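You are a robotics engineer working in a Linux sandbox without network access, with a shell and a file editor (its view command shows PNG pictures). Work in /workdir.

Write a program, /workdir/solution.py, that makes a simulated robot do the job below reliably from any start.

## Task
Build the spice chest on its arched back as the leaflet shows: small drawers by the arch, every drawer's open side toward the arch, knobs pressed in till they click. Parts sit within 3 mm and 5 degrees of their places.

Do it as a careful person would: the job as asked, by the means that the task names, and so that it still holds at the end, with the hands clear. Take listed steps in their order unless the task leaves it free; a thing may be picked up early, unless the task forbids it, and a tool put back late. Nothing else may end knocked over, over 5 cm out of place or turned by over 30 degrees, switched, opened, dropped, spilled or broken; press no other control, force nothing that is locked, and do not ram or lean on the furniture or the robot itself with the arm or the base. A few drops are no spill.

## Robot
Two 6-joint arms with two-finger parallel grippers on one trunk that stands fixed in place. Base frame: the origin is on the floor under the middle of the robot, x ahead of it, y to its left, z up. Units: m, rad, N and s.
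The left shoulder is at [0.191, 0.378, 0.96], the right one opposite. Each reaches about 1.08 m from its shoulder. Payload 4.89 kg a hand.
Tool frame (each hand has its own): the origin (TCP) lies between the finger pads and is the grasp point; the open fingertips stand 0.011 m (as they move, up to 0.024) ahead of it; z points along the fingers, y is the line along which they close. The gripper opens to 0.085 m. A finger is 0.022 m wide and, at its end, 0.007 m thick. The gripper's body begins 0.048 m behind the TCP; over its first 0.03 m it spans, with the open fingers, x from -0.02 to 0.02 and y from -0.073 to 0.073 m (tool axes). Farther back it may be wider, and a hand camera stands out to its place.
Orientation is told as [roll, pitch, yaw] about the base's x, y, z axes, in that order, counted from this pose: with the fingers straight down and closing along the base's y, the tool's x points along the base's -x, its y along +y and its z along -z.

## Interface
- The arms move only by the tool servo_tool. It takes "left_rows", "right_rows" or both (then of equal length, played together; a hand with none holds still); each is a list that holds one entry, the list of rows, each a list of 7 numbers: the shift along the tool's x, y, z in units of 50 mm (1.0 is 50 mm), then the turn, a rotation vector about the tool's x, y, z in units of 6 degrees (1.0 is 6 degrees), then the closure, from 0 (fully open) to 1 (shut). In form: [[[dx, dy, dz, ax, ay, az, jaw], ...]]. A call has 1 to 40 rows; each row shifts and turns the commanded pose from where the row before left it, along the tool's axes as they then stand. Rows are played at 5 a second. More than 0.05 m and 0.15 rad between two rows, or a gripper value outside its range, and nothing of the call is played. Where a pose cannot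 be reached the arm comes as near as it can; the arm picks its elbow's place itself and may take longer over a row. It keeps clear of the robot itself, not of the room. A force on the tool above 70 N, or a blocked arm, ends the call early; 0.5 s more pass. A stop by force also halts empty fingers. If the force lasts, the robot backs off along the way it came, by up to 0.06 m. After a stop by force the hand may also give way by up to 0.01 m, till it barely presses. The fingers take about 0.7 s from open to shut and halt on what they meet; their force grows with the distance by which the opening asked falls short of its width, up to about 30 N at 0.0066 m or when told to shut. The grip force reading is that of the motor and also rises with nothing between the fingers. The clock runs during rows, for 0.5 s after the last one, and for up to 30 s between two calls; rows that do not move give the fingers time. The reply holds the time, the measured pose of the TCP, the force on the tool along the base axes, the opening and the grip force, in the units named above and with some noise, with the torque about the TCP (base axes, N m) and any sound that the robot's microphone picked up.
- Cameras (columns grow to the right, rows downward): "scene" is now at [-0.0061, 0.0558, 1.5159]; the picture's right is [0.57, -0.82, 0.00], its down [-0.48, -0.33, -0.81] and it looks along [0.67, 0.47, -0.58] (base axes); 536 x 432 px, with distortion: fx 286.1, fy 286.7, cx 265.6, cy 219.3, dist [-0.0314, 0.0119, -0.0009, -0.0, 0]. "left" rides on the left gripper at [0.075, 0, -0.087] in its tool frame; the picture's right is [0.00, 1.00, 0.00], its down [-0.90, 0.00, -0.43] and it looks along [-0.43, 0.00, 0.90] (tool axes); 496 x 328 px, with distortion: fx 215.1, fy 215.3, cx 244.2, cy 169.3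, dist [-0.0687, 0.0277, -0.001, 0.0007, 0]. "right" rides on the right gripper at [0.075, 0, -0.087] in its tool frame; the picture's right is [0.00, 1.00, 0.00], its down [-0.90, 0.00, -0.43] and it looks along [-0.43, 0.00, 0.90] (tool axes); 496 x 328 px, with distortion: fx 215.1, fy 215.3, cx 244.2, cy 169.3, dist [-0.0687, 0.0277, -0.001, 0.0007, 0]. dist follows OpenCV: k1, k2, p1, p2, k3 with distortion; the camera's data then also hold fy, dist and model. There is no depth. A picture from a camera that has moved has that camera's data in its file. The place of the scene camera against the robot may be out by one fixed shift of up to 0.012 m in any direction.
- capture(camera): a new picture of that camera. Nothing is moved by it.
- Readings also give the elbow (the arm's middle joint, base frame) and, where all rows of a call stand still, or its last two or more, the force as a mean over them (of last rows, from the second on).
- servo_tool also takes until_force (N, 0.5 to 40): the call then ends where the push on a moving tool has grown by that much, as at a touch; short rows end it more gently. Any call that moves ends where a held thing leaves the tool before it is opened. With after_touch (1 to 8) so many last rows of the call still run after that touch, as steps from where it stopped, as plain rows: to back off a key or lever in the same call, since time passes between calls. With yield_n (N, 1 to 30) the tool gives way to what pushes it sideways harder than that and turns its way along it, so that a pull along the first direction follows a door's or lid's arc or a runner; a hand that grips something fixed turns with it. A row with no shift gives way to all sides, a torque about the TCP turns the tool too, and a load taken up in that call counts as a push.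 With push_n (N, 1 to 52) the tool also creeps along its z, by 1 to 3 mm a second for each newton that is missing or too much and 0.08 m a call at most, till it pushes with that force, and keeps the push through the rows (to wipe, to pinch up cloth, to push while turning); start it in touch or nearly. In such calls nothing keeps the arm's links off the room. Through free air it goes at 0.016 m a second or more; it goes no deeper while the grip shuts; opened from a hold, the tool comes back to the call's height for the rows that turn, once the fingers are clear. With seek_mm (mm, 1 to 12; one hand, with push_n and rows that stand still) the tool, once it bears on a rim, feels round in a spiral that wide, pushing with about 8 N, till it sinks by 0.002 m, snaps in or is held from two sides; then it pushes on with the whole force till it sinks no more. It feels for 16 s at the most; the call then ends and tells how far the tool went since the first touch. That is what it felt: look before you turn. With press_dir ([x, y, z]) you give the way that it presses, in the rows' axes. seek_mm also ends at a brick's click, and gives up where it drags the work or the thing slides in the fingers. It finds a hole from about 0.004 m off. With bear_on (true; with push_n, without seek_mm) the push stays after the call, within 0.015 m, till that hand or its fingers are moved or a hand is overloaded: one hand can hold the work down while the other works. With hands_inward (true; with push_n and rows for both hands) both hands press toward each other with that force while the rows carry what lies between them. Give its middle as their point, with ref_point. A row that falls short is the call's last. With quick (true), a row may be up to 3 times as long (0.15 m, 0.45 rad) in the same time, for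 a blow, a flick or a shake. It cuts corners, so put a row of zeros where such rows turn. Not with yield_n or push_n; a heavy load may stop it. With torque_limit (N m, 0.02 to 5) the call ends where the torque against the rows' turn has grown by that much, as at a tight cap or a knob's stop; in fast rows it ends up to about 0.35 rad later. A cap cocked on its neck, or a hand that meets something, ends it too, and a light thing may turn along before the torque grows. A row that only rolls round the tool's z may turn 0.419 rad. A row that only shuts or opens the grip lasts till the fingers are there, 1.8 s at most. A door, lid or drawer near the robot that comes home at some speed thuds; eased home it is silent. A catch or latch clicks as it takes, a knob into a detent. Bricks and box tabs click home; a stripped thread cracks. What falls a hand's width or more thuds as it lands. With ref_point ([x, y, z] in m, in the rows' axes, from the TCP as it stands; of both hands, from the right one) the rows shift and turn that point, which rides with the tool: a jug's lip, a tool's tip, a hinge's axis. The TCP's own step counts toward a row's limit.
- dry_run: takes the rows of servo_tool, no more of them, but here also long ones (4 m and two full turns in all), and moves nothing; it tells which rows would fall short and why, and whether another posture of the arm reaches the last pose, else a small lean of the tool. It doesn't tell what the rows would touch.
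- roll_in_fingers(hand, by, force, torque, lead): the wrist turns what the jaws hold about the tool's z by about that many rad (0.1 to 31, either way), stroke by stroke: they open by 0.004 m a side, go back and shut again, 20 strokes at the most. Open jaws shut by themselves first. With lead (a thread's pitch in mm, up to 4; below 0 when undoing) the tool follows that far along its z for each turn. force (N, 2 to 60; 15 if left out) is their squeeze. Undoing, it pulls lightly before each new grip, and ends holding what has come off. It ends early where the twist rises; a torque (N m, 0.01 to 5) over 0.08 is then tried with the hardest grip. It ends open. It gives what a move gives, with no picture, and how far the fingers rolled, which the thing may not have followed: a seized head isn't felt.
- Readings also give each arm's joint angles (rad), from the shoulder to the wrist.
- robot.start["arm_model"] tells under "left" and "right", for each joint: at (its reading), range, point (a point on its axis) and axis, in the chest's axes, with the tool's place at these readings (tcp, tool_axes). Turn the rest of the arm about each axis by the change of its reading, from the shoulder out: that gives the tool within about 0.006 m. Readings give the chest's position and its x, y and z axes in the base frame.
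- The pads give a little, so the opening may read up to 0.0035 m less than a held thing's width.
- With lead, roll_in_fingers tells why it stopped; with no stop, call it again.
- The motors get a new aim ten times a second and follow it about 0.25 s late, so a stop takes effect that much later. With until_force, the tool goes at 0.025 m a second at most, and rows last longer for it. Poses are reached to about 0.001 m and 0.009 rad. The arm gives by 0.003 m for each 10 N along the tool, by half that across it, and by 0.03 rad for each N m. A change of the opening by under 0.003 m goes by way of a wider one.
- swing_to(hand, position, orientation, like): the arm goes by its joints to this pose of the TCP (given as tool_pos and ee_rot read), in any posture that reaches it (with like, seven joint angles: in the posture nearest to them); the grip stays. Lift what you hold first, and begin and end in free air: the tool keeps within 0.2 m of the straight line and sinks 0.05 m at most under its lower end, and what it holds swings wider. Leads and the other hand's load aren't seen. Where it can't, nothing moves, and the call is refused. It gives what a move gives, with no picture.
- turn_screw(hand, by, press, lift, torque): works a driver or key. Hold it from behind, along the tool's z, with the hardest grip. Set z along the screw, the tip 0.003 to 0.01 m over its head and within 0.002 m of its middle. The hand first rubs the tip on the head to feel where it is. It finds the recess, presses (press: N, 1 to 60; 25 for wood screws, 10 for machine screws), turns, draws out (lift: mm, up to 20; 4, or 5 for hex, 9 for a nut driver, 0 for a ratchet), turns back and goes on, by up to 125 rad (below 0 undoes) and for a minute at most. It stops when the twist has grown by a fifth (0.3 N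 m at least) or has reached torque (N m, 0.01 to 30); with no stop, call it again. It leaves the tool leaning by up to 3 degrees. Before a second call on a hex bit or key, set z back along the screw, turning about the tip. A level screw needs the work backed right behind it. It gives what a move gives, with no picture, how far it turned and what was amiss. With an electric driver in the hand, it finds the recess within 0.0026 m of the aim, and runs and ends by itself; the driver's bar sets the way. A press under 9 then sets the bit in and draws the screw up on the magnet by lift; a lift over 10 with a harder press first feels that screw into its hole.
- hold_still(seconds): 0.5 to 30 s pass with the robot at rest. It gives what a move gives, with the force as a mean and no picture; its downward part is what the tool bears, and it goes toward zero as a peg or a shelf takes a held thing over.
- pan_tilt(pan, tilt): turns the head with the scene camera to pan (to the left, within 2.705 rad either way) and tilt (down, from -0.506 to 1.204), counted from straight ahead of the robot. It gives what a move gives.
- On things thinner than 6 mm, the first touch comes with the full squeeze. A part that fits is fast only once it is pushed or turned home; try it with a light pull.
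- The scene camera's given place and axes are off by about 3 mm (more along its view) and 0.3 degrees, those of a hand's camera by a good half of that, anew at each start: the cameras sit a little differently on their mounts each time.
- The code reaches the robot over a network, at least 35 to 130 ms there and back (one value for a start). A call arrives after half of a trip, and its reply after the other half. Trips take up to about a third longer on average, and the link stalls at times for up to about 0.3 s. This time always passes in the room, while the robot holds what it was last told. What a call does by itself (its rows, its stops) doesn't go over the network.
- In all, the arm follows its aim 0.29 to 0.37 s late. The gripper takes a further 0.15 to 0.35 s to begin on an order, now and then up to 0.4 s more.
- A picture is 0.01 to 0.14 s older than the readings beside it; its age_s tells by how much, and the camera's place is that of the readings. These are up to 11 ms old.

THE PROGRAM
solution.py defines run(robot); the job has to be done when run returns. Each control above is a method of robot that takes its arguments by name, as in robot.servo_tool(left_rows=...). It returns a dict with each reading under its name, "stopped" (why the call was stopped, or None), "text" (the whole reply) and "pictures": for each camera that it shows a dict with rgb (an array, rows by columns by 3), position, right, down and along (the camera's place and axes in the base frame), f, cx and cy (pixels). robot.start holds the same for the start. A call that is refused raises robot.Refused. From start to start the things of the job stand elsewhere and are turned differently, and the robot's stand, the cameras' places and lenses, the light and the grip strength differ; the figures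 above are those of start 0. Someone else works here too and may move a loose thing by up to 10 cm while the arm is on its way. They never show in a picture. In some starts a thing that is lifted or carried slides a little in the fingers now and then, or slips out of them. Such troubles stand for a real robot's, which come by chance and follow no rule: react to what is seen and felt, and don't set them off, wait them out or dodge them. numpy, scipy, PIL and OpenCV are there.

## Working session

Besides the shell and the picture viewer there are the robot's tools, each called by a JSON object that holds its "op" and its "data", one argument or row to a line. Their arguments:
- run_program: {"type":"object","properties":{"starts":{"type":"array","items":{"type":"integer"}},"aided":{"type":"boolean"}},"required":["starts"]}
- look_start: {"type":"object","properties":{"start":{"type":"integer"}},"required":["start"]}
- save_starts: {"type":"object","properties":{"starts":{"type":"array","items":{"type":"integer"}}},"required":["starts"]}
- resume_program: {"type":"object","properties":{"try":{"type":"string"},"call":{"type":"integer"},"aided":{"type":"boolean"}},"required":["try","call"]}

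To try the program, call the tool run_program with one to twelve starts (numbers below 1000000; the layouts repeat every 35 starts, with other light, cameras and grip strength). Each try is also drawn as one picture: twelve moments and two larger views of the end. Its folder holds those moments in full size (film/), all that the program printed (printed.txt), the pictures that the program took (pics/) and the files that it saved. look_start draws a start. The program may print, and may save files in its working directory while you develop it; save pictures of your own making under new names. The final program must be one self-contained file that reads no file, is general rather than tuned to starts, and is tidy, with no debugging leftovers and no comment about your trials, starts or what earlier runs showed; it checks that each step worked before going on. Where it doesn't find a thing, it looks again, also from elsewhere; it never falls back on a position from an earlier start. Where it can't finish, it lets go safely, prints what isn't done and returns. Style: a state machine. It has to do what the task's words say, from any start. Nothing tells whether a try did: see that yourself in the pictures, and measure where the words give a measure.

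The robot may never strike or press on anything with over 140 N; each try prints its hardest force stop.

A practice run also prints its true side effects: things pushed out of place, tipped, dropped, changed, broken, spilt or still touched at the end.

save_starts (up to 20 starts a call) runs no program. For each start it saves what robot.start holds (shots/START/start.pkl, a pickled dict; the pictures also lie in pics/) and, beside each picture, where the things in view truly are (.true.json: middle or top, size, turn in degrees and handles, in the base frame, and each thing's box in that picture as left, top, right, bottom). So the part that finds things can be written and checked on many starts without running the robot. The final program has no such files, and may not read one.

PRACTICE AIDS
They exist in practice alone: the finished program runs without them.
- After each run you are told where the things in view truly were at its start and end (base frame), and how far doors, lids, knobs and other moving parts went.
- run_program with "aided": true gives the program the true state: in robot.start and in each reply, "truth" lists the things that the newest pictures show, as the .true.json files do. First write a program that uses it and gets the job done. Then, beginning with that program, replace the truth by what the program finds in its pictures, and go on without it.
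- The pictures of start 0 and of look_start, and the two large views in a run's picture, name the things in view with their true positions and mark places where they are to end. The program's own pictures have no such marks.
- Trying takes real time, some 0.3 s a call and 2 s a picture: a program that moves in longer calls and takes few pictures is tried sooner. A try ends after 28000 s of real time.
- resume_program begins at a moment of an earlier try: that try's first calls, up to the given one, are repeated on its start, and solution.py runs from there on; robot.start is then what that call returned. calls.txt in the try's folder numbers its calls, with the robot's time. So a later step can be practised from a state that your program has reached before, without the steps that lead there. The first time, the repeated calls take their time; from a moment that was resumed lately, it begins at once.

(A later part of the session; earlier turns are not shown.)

{"op": "run_program", "data": {
  "starts": [74,75,76,77,78,79,80,81,82,83,84,85]
}}

```text
start 74: the program ran to its end; ended at 880 s after 481 calls; force stops 0; side effects: none; picture: runs/029_start74/film.png
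truly, at the start (base frame, m): arched chest back middle [0.891, -0.047, 0.75], turned -90.0 degrees; chest side middle [0.705, 0.212, 0.781], turned -180.0 degrees; chest side middle [0.75, 0.212, 0.781], turned -180.0 degrees; plain dovetailed board middle [0.795, 0.212, 0.781], turned -90.0 degrees; grooved dovetailed board middle [0.84, 0.212, 0.781], turned -90.0 degrees; chest shelf board middle [0.885, 0.212, 0.781], turned -90.0 degrees; chest divider middle [0.93, 0.257, 0.781], turned 0.0 degrees; chest divider middle [0.93, 0.167, 0.781], turned 0.0 degrees; wide spice drawer middle [0.711, -0.362, 0.775], turned -69.0 degrees; small spice drawer middle [0.732, -0.154, 0.775], turned -66.0 degrees; small spice drawer middle [0.839, -0.262, 0.775], turned 80.0 degrees; small spice drawer middle [0.822, -0.435, 0.775], turned 107.0 degrees; walnut drawer knob middle [0.973, -0.192, 0.755], turned -170.0 degrees; walnut drawer knob middle [0.926, -0.31, 0.767], turned -97.0 degrees; walnut drawer knob middle [0.96, -0.337, 0.755], turned -121.0 degrees; walnut drawer knob middle [0.988, -0.416, 0.755], turned 93.0 degrees
truly, at the end (base frame, m): arched chest back middle [0.756, -0.045, 0.75], turned -90.0 degrees; chest side middle [0.739, -0.145, 0.784], turned 90.0 degrees; chest side middle [0.74, 0.055, 0.784], turned -90.0 degrees; plain dovetailed board middle [0.677, -0.045, 0.784], turned 89.0 degrees; grooved dovetailed board middle [0.802, -0.045, 0.784], turned -90.0 degrees; chest shelf board middle [0.739, -0.045, 0.784], turned -90.0 degrees; chest divider middle [0.77, -0.012, 0.784], turned -91.0 degrees; chest divider middle [0.769, -0.078, 0.784], turned 89.0 degrees; wide spice drawer middle [0.71, -0.044, 0.784], turned -90.0 degrees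; small spice drawer middle [0.771, 0.02, 0.784], turned -91.0 degrees; small spice drawer middle [0.77, -0.045, 0.784], turned -91.0 degrees; small spice drawer middle [0.77, -0.11, 0.784], turned -90.0 degrees; walnut drawer knob middle [0.77, -0.045, 0.824], turned -170.0 degrees; walnut drawer knob middle [0.771, 0.02, 0.824], turned -98.0 degrees; walnut drawer knob middle [0.77, -0.11, 0.824], turned -124.0 degrees; walnut drawer knob middle [0.71, -0.044, 0.824], turned 92.0 degrees
pick: the wide drawer is no longer where it was
The spice chest is built.

start 75: the program ran to its end; ended at 935 s after 544 calls; force stops 0; side effects: none; picture: runs/029_start75/film.png
truly, at the start (base frame, m): arched chest back middle [0.847, -0.048, 0.75], turned -107.0 degrees; chest side middle [0.655, 0.212, 0.781], turned -180.0 degrees; chest side middle [0.7, 0.212, 0.781], turned -180.0 degrees; plain dovetailed board middle [0.745, 0.212, 0.781], turned -90.0 degrees; grooved dovetailed board middle [0.79, 0.212, 0.781], turned -90.0 degrees; chest shelf board middle [0.835, 0.212, 0.781], turned -90.0 degrees; chest divider middle [0.88, 0.257, 0.781], turned 0.0 degrees; chest divider middle [0.88, 0.167, 0.781], turned 0.0 degrees; wide spice drawer middle [0.652, -0.294, 0.775], turned 85.0 degrees; small spice drawer middle [0.738, -0.224, 0.775], turned -101.0 degrees; small spice drawer middle [0.759, -0.328, 0.775], turned 37.0 degrees; small spice drawer middle [0.792, -0.502, 0.775], turned -67.0 degrees; walnut drawer knob middle [0.839, -0.243, 0.767], turned -89.0 degrees; walnut drawer knob middle [0.923, -0.278, 0.755], turned -89.0 degrees; walnut drawer knob middle [0.901, -0.335, 0.755], turned 170.0 degrees
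truly, at the end (base frame, m): arched chest back middle [0.741, -0.048, 0.75], turned -107.0 degrees; chest side middle [0.696, -0.139, 0.784], turned 73.0 degrees; chest side middle [0.754, 0.053, 0.784], turned -107.0 degrees; plain dovetailed board middle [0.665, -0.025, 0.784], turned 73.0 degrees; grooved dovetailed board middle [0.784, -0.061, 0.784], turned -107.0 degrees; chest shelf board middle [0.724, -0.042, 0.784], turned -107.0 degrees; chest divider middle [0.763, -0.02, 0.784], turned -107.0 degrees; chest divider middle [0.745, -0.083, 0.784], turned 73.0 degrees; wide spice drawer middle [0.695, -0.034, 0.784], turned -107.0 degrees; small spice drawer middle [0.773, 0.012, 0.784], turned -107.0 degrees; small spice drawer middle [0.736, -0.114, 0.784], turned -106.0 degrees; small spice drawer middle [0.754, -0.051, 0.784], turned -107.0 degrees; walnut drawer knob middle [0.773, 0.012, 0.824], turned -83.0 degrees; walnut drawer knob middle [0.754, -0.051, 0.824], turned -106.0 degrees; walnut drawer knob middle [0.695, -0.034, 0.824], turned 17.0 degrees; walnut drawer knob middle [0.744, -0.12, 0.827], turned -122.0 degrees
carry: the right arm stopped in row 9 (right hand): the held thing left the tool; the commanded pose is now the measured one
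carry: the right arm stopped in row 16 (right hand): the held thing left the tool; the commanded pose is now the measured one
carry: the right arm stopped in row 10 (right hand): the held thing left the tool; the commanded pose is now the measured one
The spice chest is built.

start 76: the program ran to its end; ended at 793 s after 443 calls; force stops 0; side effects: none; picture: runs/029_start76/film.png
truly, at the start (base frame, m): arched chest back middle [0.752, -0.041, 0.75], turned -103.0 degrees; chest side middle [0.655, 0.212, 0.781], turned -180.0 degrees; chest side middle [0.7, 0.212, 0.781], turned -180.0 degrees; plain dovetailed board middle [0.745, 0.212, 0.781], turned -90.0 degrees; grooved dovetailed board middle [0.79, 0.212, 0.781], turned -90.0 degrees; chest shelf board middle [0.835, 0.212, 0.781], turned -90.0 degrees; chest divider middle [0.88, 0.257, 0.781], turned 0.0 degrees; chest divider middle [0.88, 0.167, 0.781], turned 0.0 degrees; wide spice drawer middle [0.655, -0.287, 0.775], turned -98.0 degrees; small spice drawer middle [0.743, -0.214, 0.775], turned -95.0 degrees; small spice drawer middle [0.741, -0.328, 0.775], turned 82.0 degrees; small spice drawer middle [0.736, -0.478, 0.775], turned 20.0 degrees; walnut drawer knob middle [0.912, -0.21, 0.755], turned -114.0 degrees; walnut drawer knob middle [0.807, -0.276, 0.748], turned 113.0 degrees; walnut drawer knob middle [0.965, -0.346, 0.755], turned 39.0 degrees; walnut drawer knob middle [0.924, -0.441, 0.755], turned -42.0 degrees
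truly, at the end (base frame, m): arched chest back middle [0.751, -0.041, 0.75], turned -103.0 degrees; chest side middle [0.711, -0.135, 0.784], turned 77.0 degrees; chest side middle [0.757, 0.06, 0.784], turned -103.0 degrees; plain dovetailed board middle [0.674, -0.023, 0.784], turned -103.0 degrees; grooved dovetailed board middle [0.795, -0.052, 0.784], turned -103.0 degrees; chest shelf board middle [0.734, -0.037, 0.784], turned -103.0 degrees; chest divider middle [0.771, -0.013, 0.784], turned -103.0 degrees; chest divider middle [0.756, -0.076, 0.784], turned 77.0 degrees; wide spice drawer middle [0.705, -0.03, 0.784], turned -103.0 degrees; small spice drawer middle [0.764, -0.044, 0.784], turned -103.0 degrees; small spice drawer middle [0.75, -0.108, 0.784], turned -103.0 degrees; small spice drawer middle [0.779, 0.019, 0.784], turned -103.0 degrees; walnut drawer knob middle [0.75, -0.108, 0.824], turned -104.0 degrees; walnut drawer knob middle [0.779, 0.019, 0.824], turned 45.0 degrees; walnut drawer knob middle [0.705, -0.03, 0.824], turned 47.0 degrees; walnut drawer knob middle [0.764, -0.044, 0.824], turned -32.0 degrees
The spice chest is built.

start 77: the program ran to its end; ended at 935 s after 515 calls; force stops 0; side effects: none; picture: runs/029_start77/film.png
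truly, at the start (base frame, m): arched chest back middle [0.828, -0.03, 0.75], turned -179.0 degrees; chest side middle [0.655, 0.212, 0.781], turned -180.0 degrees; chest side middle [0.7, 0.212, 0.781], turned -180.0 degrees; plain dovetailed board middle [0.745, 0.212, 0.781], turned -90.0 degrees; grooved dovetailed board middle [0.79, 0.212, 0.781], turned -90.0 degrees; chest shelf board middle [0.835, 0.212, 0.781], turned -90.0 degrees; chest divider middle [0.88, 0.257, 0.781], turned 0.0 degrees; chest divider middle [0.88, 0.167, 0.781], turned 0.0 degrees; wide spice drawer middle [0.658, -0.28, 0.775], turned 72.0 degrees; small spice drawer middle [0.774, -0.209, 0.775], turned 38.0 degrees; small spice drawer middle [0.765, -0.333, 0.775], turned 68.0 degrees; small spice drawer middle [0.777, -0.438, 0.775], turned -156.0 degrees; walnut drawer knob middle [0.897, -0.241, 0.755], turned 107.0 degrees; walnut drawer knob middle [0.9, -0.288, 0.755], turned 105.0 degrees; walnut drawer knob middle [0.892, -0.338, 0.755], turned 71.0 degrees; walnut drawer knob middle [0.903, -0.382, 0.748], turned -92.0 degrees
truly, at the end (base frame, m): arched chest back middle [0.738, -0.032, 0.75], turned -179.0 degrees; chest side middle [0.638, -0.017, 0.784], turned 1.0 degrees; chest side middle [0.838, -0.012, 0.784], turned -179.0 degrees; plain dovetailed board middle [0.737, 0.047, 0.784], turned -179.0 degrees; grooved dovetailed board middle [0.74, -0.077, 0.784], turned -179.0 degrees; chest shelf board middle [0.738, -0.015, 0.784], turned -179.0 degrees; chest divider middle [0.772, -0.045, 0.784], turned -178.0 degrees; chest divider middle [0.707, -0.047, 0.784], turned 2.0 degrees; wide spice drawer middle [0.738, 0.015, 0.784], turned -179.0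 degrees; small spice drawer middle [0.675, -0.047, 0.784], turned -178.0 degrees; small spice drawer middle [0.804, -0.044, 0.784], turned -178.0 degrees; small spice drawer middle [0.74, -0.046, 0.784], turned -178.0 degrees; walnut drawer knob middle [0.675, -0.047, 0.824], turned 107.0 degrees; walnut drawer knob middle [0.74, -0.046, 0.824], turned 105.0 degrees; walnut drawer knob middle [0.804, -0.044, 0.824], turned 73.0 degrees; walnut drawer knob middle [0.738, 0.015, 0.824], turned 13.0 degrees
pick: the fingers met something on their way to the small drawer
pick: the knob is no longer where it was
The spice chest is built.

start 78: the program ran to its end; ended at 942 s after 516 calls; force stops 0; side effects: none; picture: runs/029_start78/film.png
truly, at the start (base frame, m): arched chest back middle [0.828, 0.04, 0.75], turned -99.0 degrees; chest side middle [0.705, 0.312, 0.781], turned -180.0 degrees; chest side middle [0.75, 0.312, 0.781], turned -180.0 degrees; plain dovetailed board middle [0.795, 0.312, 0.781], turned -90.0 degrees; grooved dovetailed board middle [0.84, 0.312, 0.781], turned -90.0 degrees; chest shelf board middle [0.885, 0.312, 0.781], turned -90.0 degrees; chest divider middle [0.93, 0.357, 0.781], turned 0.0 degrees; chest divider middle [0.93, 0.267, 0.781], turned 0.0 degrees; wide spice drawer middle [0.698, -0.242, 0.775], turned -87.0 degrees; small spice drawer middle [0.8, -0.137, 0.775], turned -121.0 degrees; small spice drawer middle [0.783, -0.24, 0.775], turned -103.0 degrees; small spice drawer middle [0.824, -0.352, 0.775], turned -129.0 degrees; walnut drawer knob middle [1.004, -0.173, 0.755], turned -115.0 degrees; walnut drawer knob middle [0.895, -0.172, 0.767], turned -85.0 degrees; walnut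 drawer knob middle [0.947, -0.208, 0.748], turned -103.0 degrees; walnut drawer knob middle [0.952, -0.285, 0.755], turned 167.0 degrees
truly, at the end (base frame, m): arched chest back middle [0.786, 0.054, 0.75], turned -98.0 degrees; chest side middle [0.755, -0.043, 0.784], turned 82.0 degrees; chest side middle [0.784, 0.155, 0.784], turned -99.0 degrees; plain dovetailed board middle [0.708, 0.065, 0.784], turned 82.0 degrees; grooved dovetailed board middle [0.831, 0.047, 0.784], turned -98.0 degrees; chest shelf board middle [0.769, 0.056, 0.784], turned -98.0 degrees; chest divider middle [0.805, 0.084, 0.784], turned -98.0 degrees; chest divider middle [0.795, 0.02, 0.784], turned 82.0 degrees; wide spice drawer middle [0.739, 0.061, 0.784], turned -98.0 degrees; small spice drawer middle [0.791, -0.012, 0.784], turned -99.0 degrees; small spice drawer middle [0.809, 0.117, 0.784], turned -98.0 degrees; small spice drawer middle [0.8, 0.052, 0.784], turned -98.0 degrees; walnut drawer knob middle [0.8, 0.052, 0.824], turned -122.0 degrees; walnut drawer knob middle [0.809, 0.117, 0.824], turned -94.0 degrees; walnut drawer knob middle [0.739, 0.061, 0.824], turned -155.0 degrees; walnut drawer knob middle [0.791, -0.012, 0.824], turned 159.0 degrees
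align: it is not clear which way round the side is
align: it is not clear which way round the side is
align: it is not clear which way round the side is
The spice chest is built.

start 79: the program ran to its end; ended at 1488 s after 859 calls; force stops 0; side effects: sc drawer1 on the floor; picture: runs/029_start79/film.png
truly, at the start (base frame, m): arched chest back middle [0.832, -0.044, 0.75], turned -104.0 degrees; chest side middle [0.655, 0.212, 0.781], turned -180.0 degrees; chest side middle [0.7, 0.212, 0.781], turned -180.0 degrees; plain dovetailed board middle [0.745, 0.212, 0.781], turned -90.0 degrees; grooved dovetailed board middle [0.79, 0.212, 0.781], turned -90.0 degrees; chest shelf board middle [0.835, 0.212, 0.781], turned -90.0 degrees; chest divider middle [0.88, 0.257, 0.781], turned 0.0 degrees; chest divider middle [0.88, 0.167, 0.781], turned 0.0 degrees; wide spice drawer middle [0.662, -0.259, 0.775], turned -88.0 degrees; small spice drawer middle [0.824, -0.259, 0.775], turned -75.0 degrees; small spice drawer middle [0.765, -0.353, 0.775], turned 169.0 degrees; small spice drawer middle [0.703, -0.459, 0.775], turned 151.0 degrees; walnut drawer knob middle [0.896, -0.241, 0.767], turned -86.0 degrees; walnut drawer knob middle [0.94, -0.289, 0.755], turned 164.0 degrees; walnut drawer knob middle [0.857, -0.321, 0.748], turned 159.0 degrees; walnut drawer knob middle [0.9, -0.46, 0.755], turned -150.0 degrees
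truly, at the end (base frame, m): arched chest back middle [0.744, -0.045, 0.75], turned -104.0 degrees; chest side middle [0.702, -0.138, 0.784], turned 75.0 degrees; chest side middle [0.752, 0.056, 0.784], turned -104.0 degrees; plain dovetailed board middle [0.667, -0.026, 0.784], turned -104.0 degrees; grooved dovetailed board middle [0.787, -0.056, 0.784], turned -104.0 degrees; chest shelf board middle [0.727, -0.041, 0.784], turned -104.0 degrees; chest divider middle [0.765, -0.017, 0.784], turned -104.0 degrees; chest divider middle [0.749, -0.081, 0.784], turned 75.0 degrees; wide spice drawer middle [0.603, -0.396, 0.025], turned -170.0 degrees; small spice drawer middle [0.756, -0.049, 0.784], turned -105.0 degrees; small spice drawer middle [0.74, -0.113, 0.784], turned -104.0 degrees; small spice drawer middle [0.774, 0.015, 0.784], turned -104.0 degrees; walnut drawer knob middle [0.896, -0.241, 0.767], turned -86.0 degrees; walnut drawer knob middle [0.94, -0.289, 0.755], turned 164.0 degrees; walnut drawer knob middle [0.857, -0.321, 0.748], turned 159.0 degrees; walnut drawer knob middle [0.9, -0.46, 0.755], turned -150.0 degrees
set_down: the right arm stopped in row 11 (right hand): the held thing left the tool; the commanded pose is now the measured one
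carry: the right arm stopped in row 12 (right hand): the held thing left the tool; the commanded pose is now the measured one
pick: the wide drawer is no longer where it was
survey: the wide drawer is not to be found
pick: the wide drawer is no longer where it was
pick: the fingers met something on their way to the wide drawer
pick: the fingers did not close on the wide drawer
pick: the fingers met something on their way to the wide drawer
pick: the wide drawer is no longer where it was
pick: the fingers did not close on the wide drawer
survey: the wide drawer is not to be found
survey: the wide drawer is not to be found
survey: the wide drawer is not to be found
pick: the wide drawer is no longer where it was
pick: the fingers did not close on the wide drawer
pick: the wide drawer is no longer where it was
pick: the wide drawer is no longer where it was
Not done: 1 x wide drawer, 4 x knob

start 80: the program ran to its end; ended at 825 s after 451 calls; force stops 0; side effects: none; picture: runs/029_start80/film.png
truly, at the start (base frame, m): arched chest back middle [0.813, 0.072, 0.75], turned -82.0 degrees; chest side middle [0.705, 0.312, 0.781], turned -180.0 degrees; chest side middle [0.75, 0.312, 0.781], turned -180.0 degrees; plain dovetailed board middle [0.795, 0.312, 0.781], turned -90.0 degrees; grooved dovetailed board middle [0.84, 0.312, 0.781], turned -90.0 degrees; chest shelf board middle [0.885, 0.312, 0.781], turned -90.0 degrees; chest divider middle [0.93, 0.357, 0.781], turned 0.0 degrees; chest divider middle [0.93, 0.267, 0.781], turned 0.0 degrees; wide spice drawer middle [0.697, -0.217, 0.775], turned -90.0 degrees; small spice drawer middle [0.807, -0.145, 0.775], turned -84.0 degrees; small spice drawer middle [0.795,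 -0.282, 0.775], turned -53.0 degrees; small spice drawer middle [0.83, -0.377, 0.775], turned -146.0 degrees; walnut drawer knob middle [0.962, -0.15, 0.755], turned -73.0 degrees; walnut drawer knob middle [0.886, -0.142, 0.767], turned -91.0 degrees; walnut drawer knob middle [0.964, -0.237, 0.755], turned -76.0 degrees; walnut drawer knob middle [0.958, -0.362, 0.755], turned 157.0 degrees
truly, at the end (base frame, m): arched chest back middle [0.755, 0.054, 0.75], turned -82.0 degrees; chest side middle [0.752, -0.047, 0.784], turned 98.0 degrees; chest side middle [0.724, 0.151, 0.784], turned -82.0 degrees; plain dovetailed board middle [0.676, 0.043, 0.784], turned -82.0 degrees; grooved dovetailed board middle [0.8, 0.061, 0.784], turned -82.0 degrees; chest shelf board middle [0.738, 0.052, 0.784], turned -82.0 degrees; chest divider middle [0.763, 0.089, 0.784], turned -82.0 degrees; chest divider middle [0.773, 0.024, 0.784], turned 98.0 degrees; wide spice drawer middle [0.707, 0.048, 0.784], turned -82.0 degrees; small spice drawer middle [0.777, -0.008, 0.784], turned -81.0 degrees; small spice drawer middle [0.76, 0.122, 0.784], turned -82.0 degrees; small spice drawer middle [0.768, 0.057, 0.784], turned -82.0 degrees; walnut drawer knob middle [0.768, 0.057, 0.824], turned -66.0 degrees; walnut drawer knob middle [0.76, 0.122, 0.824], turned -83.0 degrees; walnut drawer knob middle [0.707, 0.048, 0.824], turned -68.0 degrees; walnut drawer knob middle [0.777, -0.008, 0.824], turned 166.0 degrees
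The spice chest is built.

start 81: the program ran to its end; ended at 931 s after 510 calls; force stops 0; side effects: none; picture: runs/029_start81/film.png
truly, at the start (base frame, m): arched chest back middle [0.83, 0.011, 0.75], turned -72.0 degrees; chest side middle [0.655, 0.262, 0.781], turned -180.0 degrees; chest side middle [0.7, 0.262, 0.781], turned -180.0 degrees; plain dovetailed board middle [0.745, 0.262, 0.781], turned -90.0 degrees; grooved dovetailed board middle [0.79, 0.262, 0.781], turned -90.0 degrees; chest shelf board middle [0.835, 0.262, 0.781], turned -90.0 degrees; chest divider middle [0.88, 0.307, 0.781], turned 0.0 degrees; chest divider middle [0.88, 0.217, 0.781], turned 0.0 degrees; wide spice drawer middle [0.646, -0.266, 0.775], turned -95.0 degrees; small spice drawer middle [0.632, -0.119, 0.775], turned -87.0 degrees; small spice drawer middle [0.739, -0.231, 0.775], turned 106.0 degrees; small spice drawer middle [0.744, -0.347, 0.775], turned 174.0 degrees; walnut drawer knob middle [0.932, -0.18, 0.755], turned -148.0 degrees; walnut drawer knob middle [0.838, -0.195, 0.755], turned -96.0 degrees; walnut drawer knob middle [0.818, -0.271, 0.755], turned -87.0 degrees; walnut drawer knob middle [0.912, -0.391, 0.755], turned 52.0 degrees
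truly, at the end (base frame, m): arched chest back middle [0.757, -0.006, 0.75], turned -72.0 degrees; chest side middle [0.771, -0.106, 0.784], turned 108.0 degrees; chest side middle [0.71, 0.085, 0.784], turned -72.0 degrees; plain dovetailed board middle [0.682, -0.029, 0.784], turned 108.0 degrees; grooved dovetailed board middle [0.8, 0.008, 0.784], turned -72.0 degrees; chest shelf board middle [0.741, -0.01, 0.784], turned -72.0 degrees; chest divider middle [0.76, 0.03, 0.784], turned -72.0 degrees; chest divider middle [0.78, -0.032, 0.784], turned 108.0 degrees; wide spice drawer middle [0.712, -0.02, 0.784], turned -72.0 degrees; small spice drawer middle [0.751, 0.061, 0.784], turned -73.0 degrees; small spice drawer middle [0.77, -0.002, 0.784], turned -72.0 degrees; small spice drawer middle [0.79, -0.063, 0.784], turned -72.0 degrees; walnut drawer knob middle [0.712, -0.02, 0.824], turned -152.0 degrees; walnut drawer knob middle [0.79, -0.063, 0.824], turned -106.0 degrees; walnut drawer knob middle [0.751, 0.061, 0.824], turned -85.0 degrees; walnut drawer knob middle [0.77, -0.002, 0.824], turned 49.0 degrees
carry: the right arm stopped in row 8 (right hand): the held thing left the tool; the commanded pose is now the measured one
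carry: the right arm stopped in row 24 (right hand): the held thing left the tool; the commanded pose is now the measured one
pick: the knob slipped from the fingers
The spice chest is built.

start 82: the program ran to its end; ended at 1043 s after 576 calls; force stops 0; side effects: none; picture: runs/029_start82/film.png
truly, at the start (base frame, m): arched chest back middle [0.78, 0.116, 0.75], turned 179.0 degrees; chest side middle [0.655, 0.362, 0.781], turned -180.0 degrees; chest side middle [0.7, 0.362, 0.781], turned -180.0 degrees; plain dovetailed board middle [0.745, 0.362, 0.781], turned -90.0 degrees; grooved dovetailed board middle [0.79, 0.362, 0.781], turned -90.0 degrees; chest shelf board middle [0.835, 0.362, 0.781], turned -90.0 degrees; chest divider middle [0.88, 0.407, 0.781], turned 0.0 degrees; chest divider middle [0.88, 0.317, 0.781], turned 0.0 degrees; wide spice drawer middle [0.66, -0.209, 0.775], turned -80.0 degrees; small spice drawer middle [0.753, -0.033, 0.775], turned -119.0 degrees; small spice drawer middle [0.766, -0.181, 0.775], turned 87.0 degrees; small spice drawer middle [0.825, -0.363, 0.775], turned 83.0 degrees; walnut drawer knob middle [0.881, -0.097, 0.748], turned 39.0 degrees; walnut drawer knob middle [0.9, -0.148, 0.755], turned 71.0 degrees; walnut drawer knob middle [0.945, -0.174, 0.755], turned -149.0 degrees; walnut drawer knob middle [0.868, -0.259, 0.748], turned 174.0 degrees
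truly, at the end (base frame, m): arched chest back middle [0.747, 0.129, 0.75], turned 179.0 degrees; chest side middle [0.647, 0.147, 0.784], turned -1.0 degrees; chest side middle [0.847, 0.144, 0.784], turned 179.0 degrees; plain dovetailed board middle [0.747, 0.208, 0.784], turned 179.0 degrees; grooved dovetailed board middle [0.746, 0.083, 0.784], turned 179.0 degrees; chest shelf board middle [0.746, 0.145, 0.784], turned 179.0 degrees; chest divider middle [0.779, 0.115, 0.784], turned -1.0 degrees; chest divider middle [0.713, 0.115, 0.784], turned 179.0 degrees; wide spice drawer middle [0.747, 0.177, 0.784], turned 179.0 degrees; small spice drawer middle [0.813, 0.113, 0.784], turned 179.0 degrees; small spice drawer middle [0.681, 0.115, 0.784], turned 179.0 degrees; small spice drawer middle [0.745, 0.115, 0.784], turned 179.0 degrees; walnut drawer knob middle [0.747, 0.177, 0.824], turned 10.0 degrees; walnut drawer knob middle [0.681, 0.115, 0.824], turned 81.0 degrees; walnut drawer knob middle [0.745, 0.115, 0.824], turned -147.0 degrees; walnut drawer knob middle [0.813, 0.113, 0.824], turned -104.0 degrees
pick: the knob is no longer where it was
The spice chest is built.

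start 83: the program ran to its end; ended at 802 s after 457 calls; force stops 0; side effects: none; picture: runs/029_start83/film.png
truly, at the start (base frame, m): arched chest back middle [0.827, 0.027, 0.75], turned -84.0 degrees; chest side middle [0.655, 0.262, 0.781], turned -180.0 degrees; chest side middle [0.7, 0.262, 0.781], turned -180.0 degrees; plain dovetailed board middle [0.745, 0.262, 0.781], turned -90.0 degrees; grooved dovetailed board middle [0.79, 0.262, 0.781], turned -90.0 degrees; chest shelf board middle [0.835, 0.262, 0.781], turned -90.0 degrees; chest divider middle [0.88, 0.307, 0.781], turned 0.0 degrees; chest divider middle [0.88, 0.217, 0.781], turned 0.0 degrees; wide spice drawer middle [0.66, -0.3, 0.775], turned -96.0 degrees; small spice drawer middle [0.73, -0.142, 0.775], turned 158.0 degrees; small spice drawer middle [0.767, -0.227, 0.775], turned -159.0 degrees; small spice drawer middle [0.789, -0.436, 0.775], turned 155.0 degrees; walnut drawer knob middle [0.851, -0.135, 0.755], turned 24.0 degrees; walnut drawer knob middle [0.924, -0.232, 0.755], turned -173.0 degrees; walnut drawer knob middle [0.938, -0.291, 0.755], turned -83.0 degrees; walnut drawer knob middle [0.906, -0.33, 0.755], turned 109.0 degrees
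truly, at the end (base frame, m): arched chest back middle [0.796, 0.014, 0.75], turned -84.0 degrees; chest side middle [0.789, -0.087, 0.784], turned 96.0 degrees; chest side middle [0.769, 0.112, 0.784], turned -84.0 degrees; plain dovetailed board middle [0.717, 0.005, 0.784], turned -84.0 degrees; grooved dovetailed board middle [0.841, 0.018, 0.784], turned -84.0 degrees; chest shelf board middle [0.779, 0.012, 0.784], turned -84.0 degrees; chest divider middle [0.806, 0.048, 0.784], turned 96.0 degrees; chest divider middle [0.814, -0.018, 0.784], turned -84.0 degrees; wide spice drawer middle [0.749, 0.009, 0.784], turned -84.0 degrees; small spice drawer middle [0.803, 0.08, 0.784], turned -84.0 degrees; small spice drawer middle [0.817, -0.05, 0.784], turned -84.0 degrees; small spice drawer middle [0.809, 0.015, 0.784], turned -84.0 degrees; walnut drawer knob middle [0.803, 0.08, 0.824], turned 74.0 degrees; walnut drawer knob middle [0.809, 0.015, 0.824], turned -168.0 degrees; walnut drawer knob middle [0.749, 0.009, 0.824], turned -77.0 degrees; walnut drawer knob middle [0.817, -0.05, 0.824], turned 113.0 degrees
The spice chest is built.

start 84: the program ran to its end; ended at 946 s after 556 calls; force stops 0; side effects: none; picture: runs/029_start84/film.png
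truly, at the start (base frame, m): arched chest back middle [0.787, 0.048, 0.75], turned 179.0 degrees; chest side middle [0.655, 0.262, 0.781], turned -180.0 degrees; chest side middle [0.7, 0.262, 0.781], turned -180.0 degrees; plain dovetailed board middle [0.745, 0.262, 0.781], turned -90.0 degrees; grooved dovetailed board middle [0.79, 0.262, 0.781], turned -90.0 degrees; chest shelf board middle [0.835, 0.262, 0.781], turned -90.0 degrees; chest divider middle [0.88, 0.307, 0.781], turned 0.0 degrees; chest divider middle [0.88, 0.217, 0.781], turned 0.0 degrees; wide spice drawer middle [0.652, -0.319, 0.775], turned -104.0 degrees; small spice drawer middle [0.65, -0.117, 0.775], turned -67.0 degrees; small spice drawer middle [0.778, -0.191, 0.775], turned 90.0 degrees; small spice drawer middle [0.753, -0.377, 0.775], turned -161.0 degrees; walnut drawer knob middle [0.887, -0.134, 0.755], turned 149.0 degrees; walnut drawer knob middle [0.884, -0.24, 0.748], turned 112.0 degrees; walnut drawer knob middle [0.891, -0.321, 0.748], turned 20.0 degrees; walnut drawer knob middle [0.928, -0.33, 0.755], turned -17.0 degrees
truly, at the end (base frame, m): arched chest back middle [0.753, 0.031, 0.75], turned 178.0 degrees; chest side middle [0.654, 0.051, 0.784], turned -2.0 degrees; chest side middle [0.854, 0.044, 0.784], turned 178.0 degrees; plain dovetailed board middle [0.756, 0.11, 0.784], turned -2.0 degrees; grooved dovetailed board middle [0.752, -0.015, 0.784], turned 178.0 degrees; chest shelf board middle [0.754, 0.047, 0.784], turned 178.0 degrees; chest divider middle [0.72, 0.018, 0.784], turned -2.0 degrees; chest divider middle [0.786, 0.015, 0.784], turned 178.0 degrees; wide spice drawer middle [0.756, 0.077, 0.784], turned 178.0 degrees; small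 spice drawer middle [0.819, 0.015, 0.784], turned 178.0 degrees; small spice drawer middle [0.753, 0.016, 0.784], turned 178.0 degrees; small spice drawer middle [0.687, 0.019, 0.784], turned 178.0 degrees; walnut drawer knob middle [0.819, 0.015, 0.824], turned 147.0 degrees; walnut drawer knob middle [0.756, 0.077, 0.824], turned 29.0 degrees; walnut drawer knob middle [0.753, 0.016, 0.824], turned 79.0 degrees; walnut drawer knob middle [0.687, 0.019, 0.824], turned -16.0 degrees
pick: the knob is no longer where it was
The spice chest is built.

start 85: the program ran to its end; ended at 822 s after 480 calls; force stops 0; side effects: none; picture: runs/029_start85/film.png
truly, at the start (base frame, m): arched chest back middle [0.802, 0.062, 0.75], turned -78.0 degrees; chest side middle [0.655, 0.312, 0.781], turned -180.0 degrees; chest side middle [0.7, 0.312, 0.781], turned -180.0 degrees; plain dovetailed board middle [0.745, 0.312, 0.781], turned -90.0 degrees; grooved dovetailed board middle [0.79, 0.312, 0.781], turned -90.0 degrees; chest shelf board middle [0.835, 0.312, 0.781], turned -90.0 degrees; chest divider middle [0.88, 0.357, 0.781], turned 0.0 degrees; chest divider middle [0.88, 0.267, 0.781], turned 0.0 degrees; wide spice drawer middle [0.685, -0.239, 0.775], turned -93.0 degrees; small spice drawer middle [0.786, -0.134, 0.775], turned -83.0 degrees; small spice drawer middle [0.776, -0.218, 0.775], turned 92.0 degrees; small spice drawer middle [0.773, -0.323, 0.775], turned -78.0 degrees; walnut drawer knob middle [0.941, -0.1, 0.755], turned 50.0 degrees; walnut drawer knob middle [0.945, -0.191, 0.755], turned 7.0 degrees; walnut drawer knob middle [0.958, -0.237, 0.755], turned -112.0 degrees; walnut drawer knob middle [0.93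, -0.33, 0.755], turned 44.0 degrees
truly, at the end (base frame, m): arched chest back middle [0.802, 0.062, 0.75], turned -78.0 degrees; chest side middle [0.806, -0.039, 0.784], turned 102.0 degrees; chest side middle [0.764, 0.157, 0.784], turned -78.0 degrees; plain dovetailed board middle [0.724, 0.046, 0.784], turned -78.0 degrees; grooved dovetailed board middle [0.846, 0.071, 0.784], turned -78.0 degrees; chest shelf board middle [0.785, 0.058, 0.784], turned -78.0 degrees; chest divider middle [0.809, 0.097, 0.784], turned 102.0 degrees; chest divider middle [0.822, 0.033, 0.784], turned 102.0 degrees; wide spice drawer middle [0.756, 0.052, 0.784], turned -78.0 degrees; small spice drawer middle [0.814, 0.066, 0.784], turned -78.0 degrees; small spice drawer middle [0.829, 0.001, 0.784], turned -78.0 degrees; small spice drawer middle [0.801, 0.129, 0.784], turned -78.0 degrees; walnut drawer knob middle [0.756, 0.052, 0.824], turned -89.0 degrees; walnut drawer knob middle [0.829, 0.001, 0.824], turned -1.0 degrees; walnut drawer knob middle [0.814, 0.066, 0.824], turned -122.0 degrees; walnut drawer knob middle [0.801, 0.129, 0.824], turned 56.0 degrees
carry: the right arm stopped in row 11 (right hand): the held thing left the tool; the commanded pose is now the measured one
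The spice chest is built.
```

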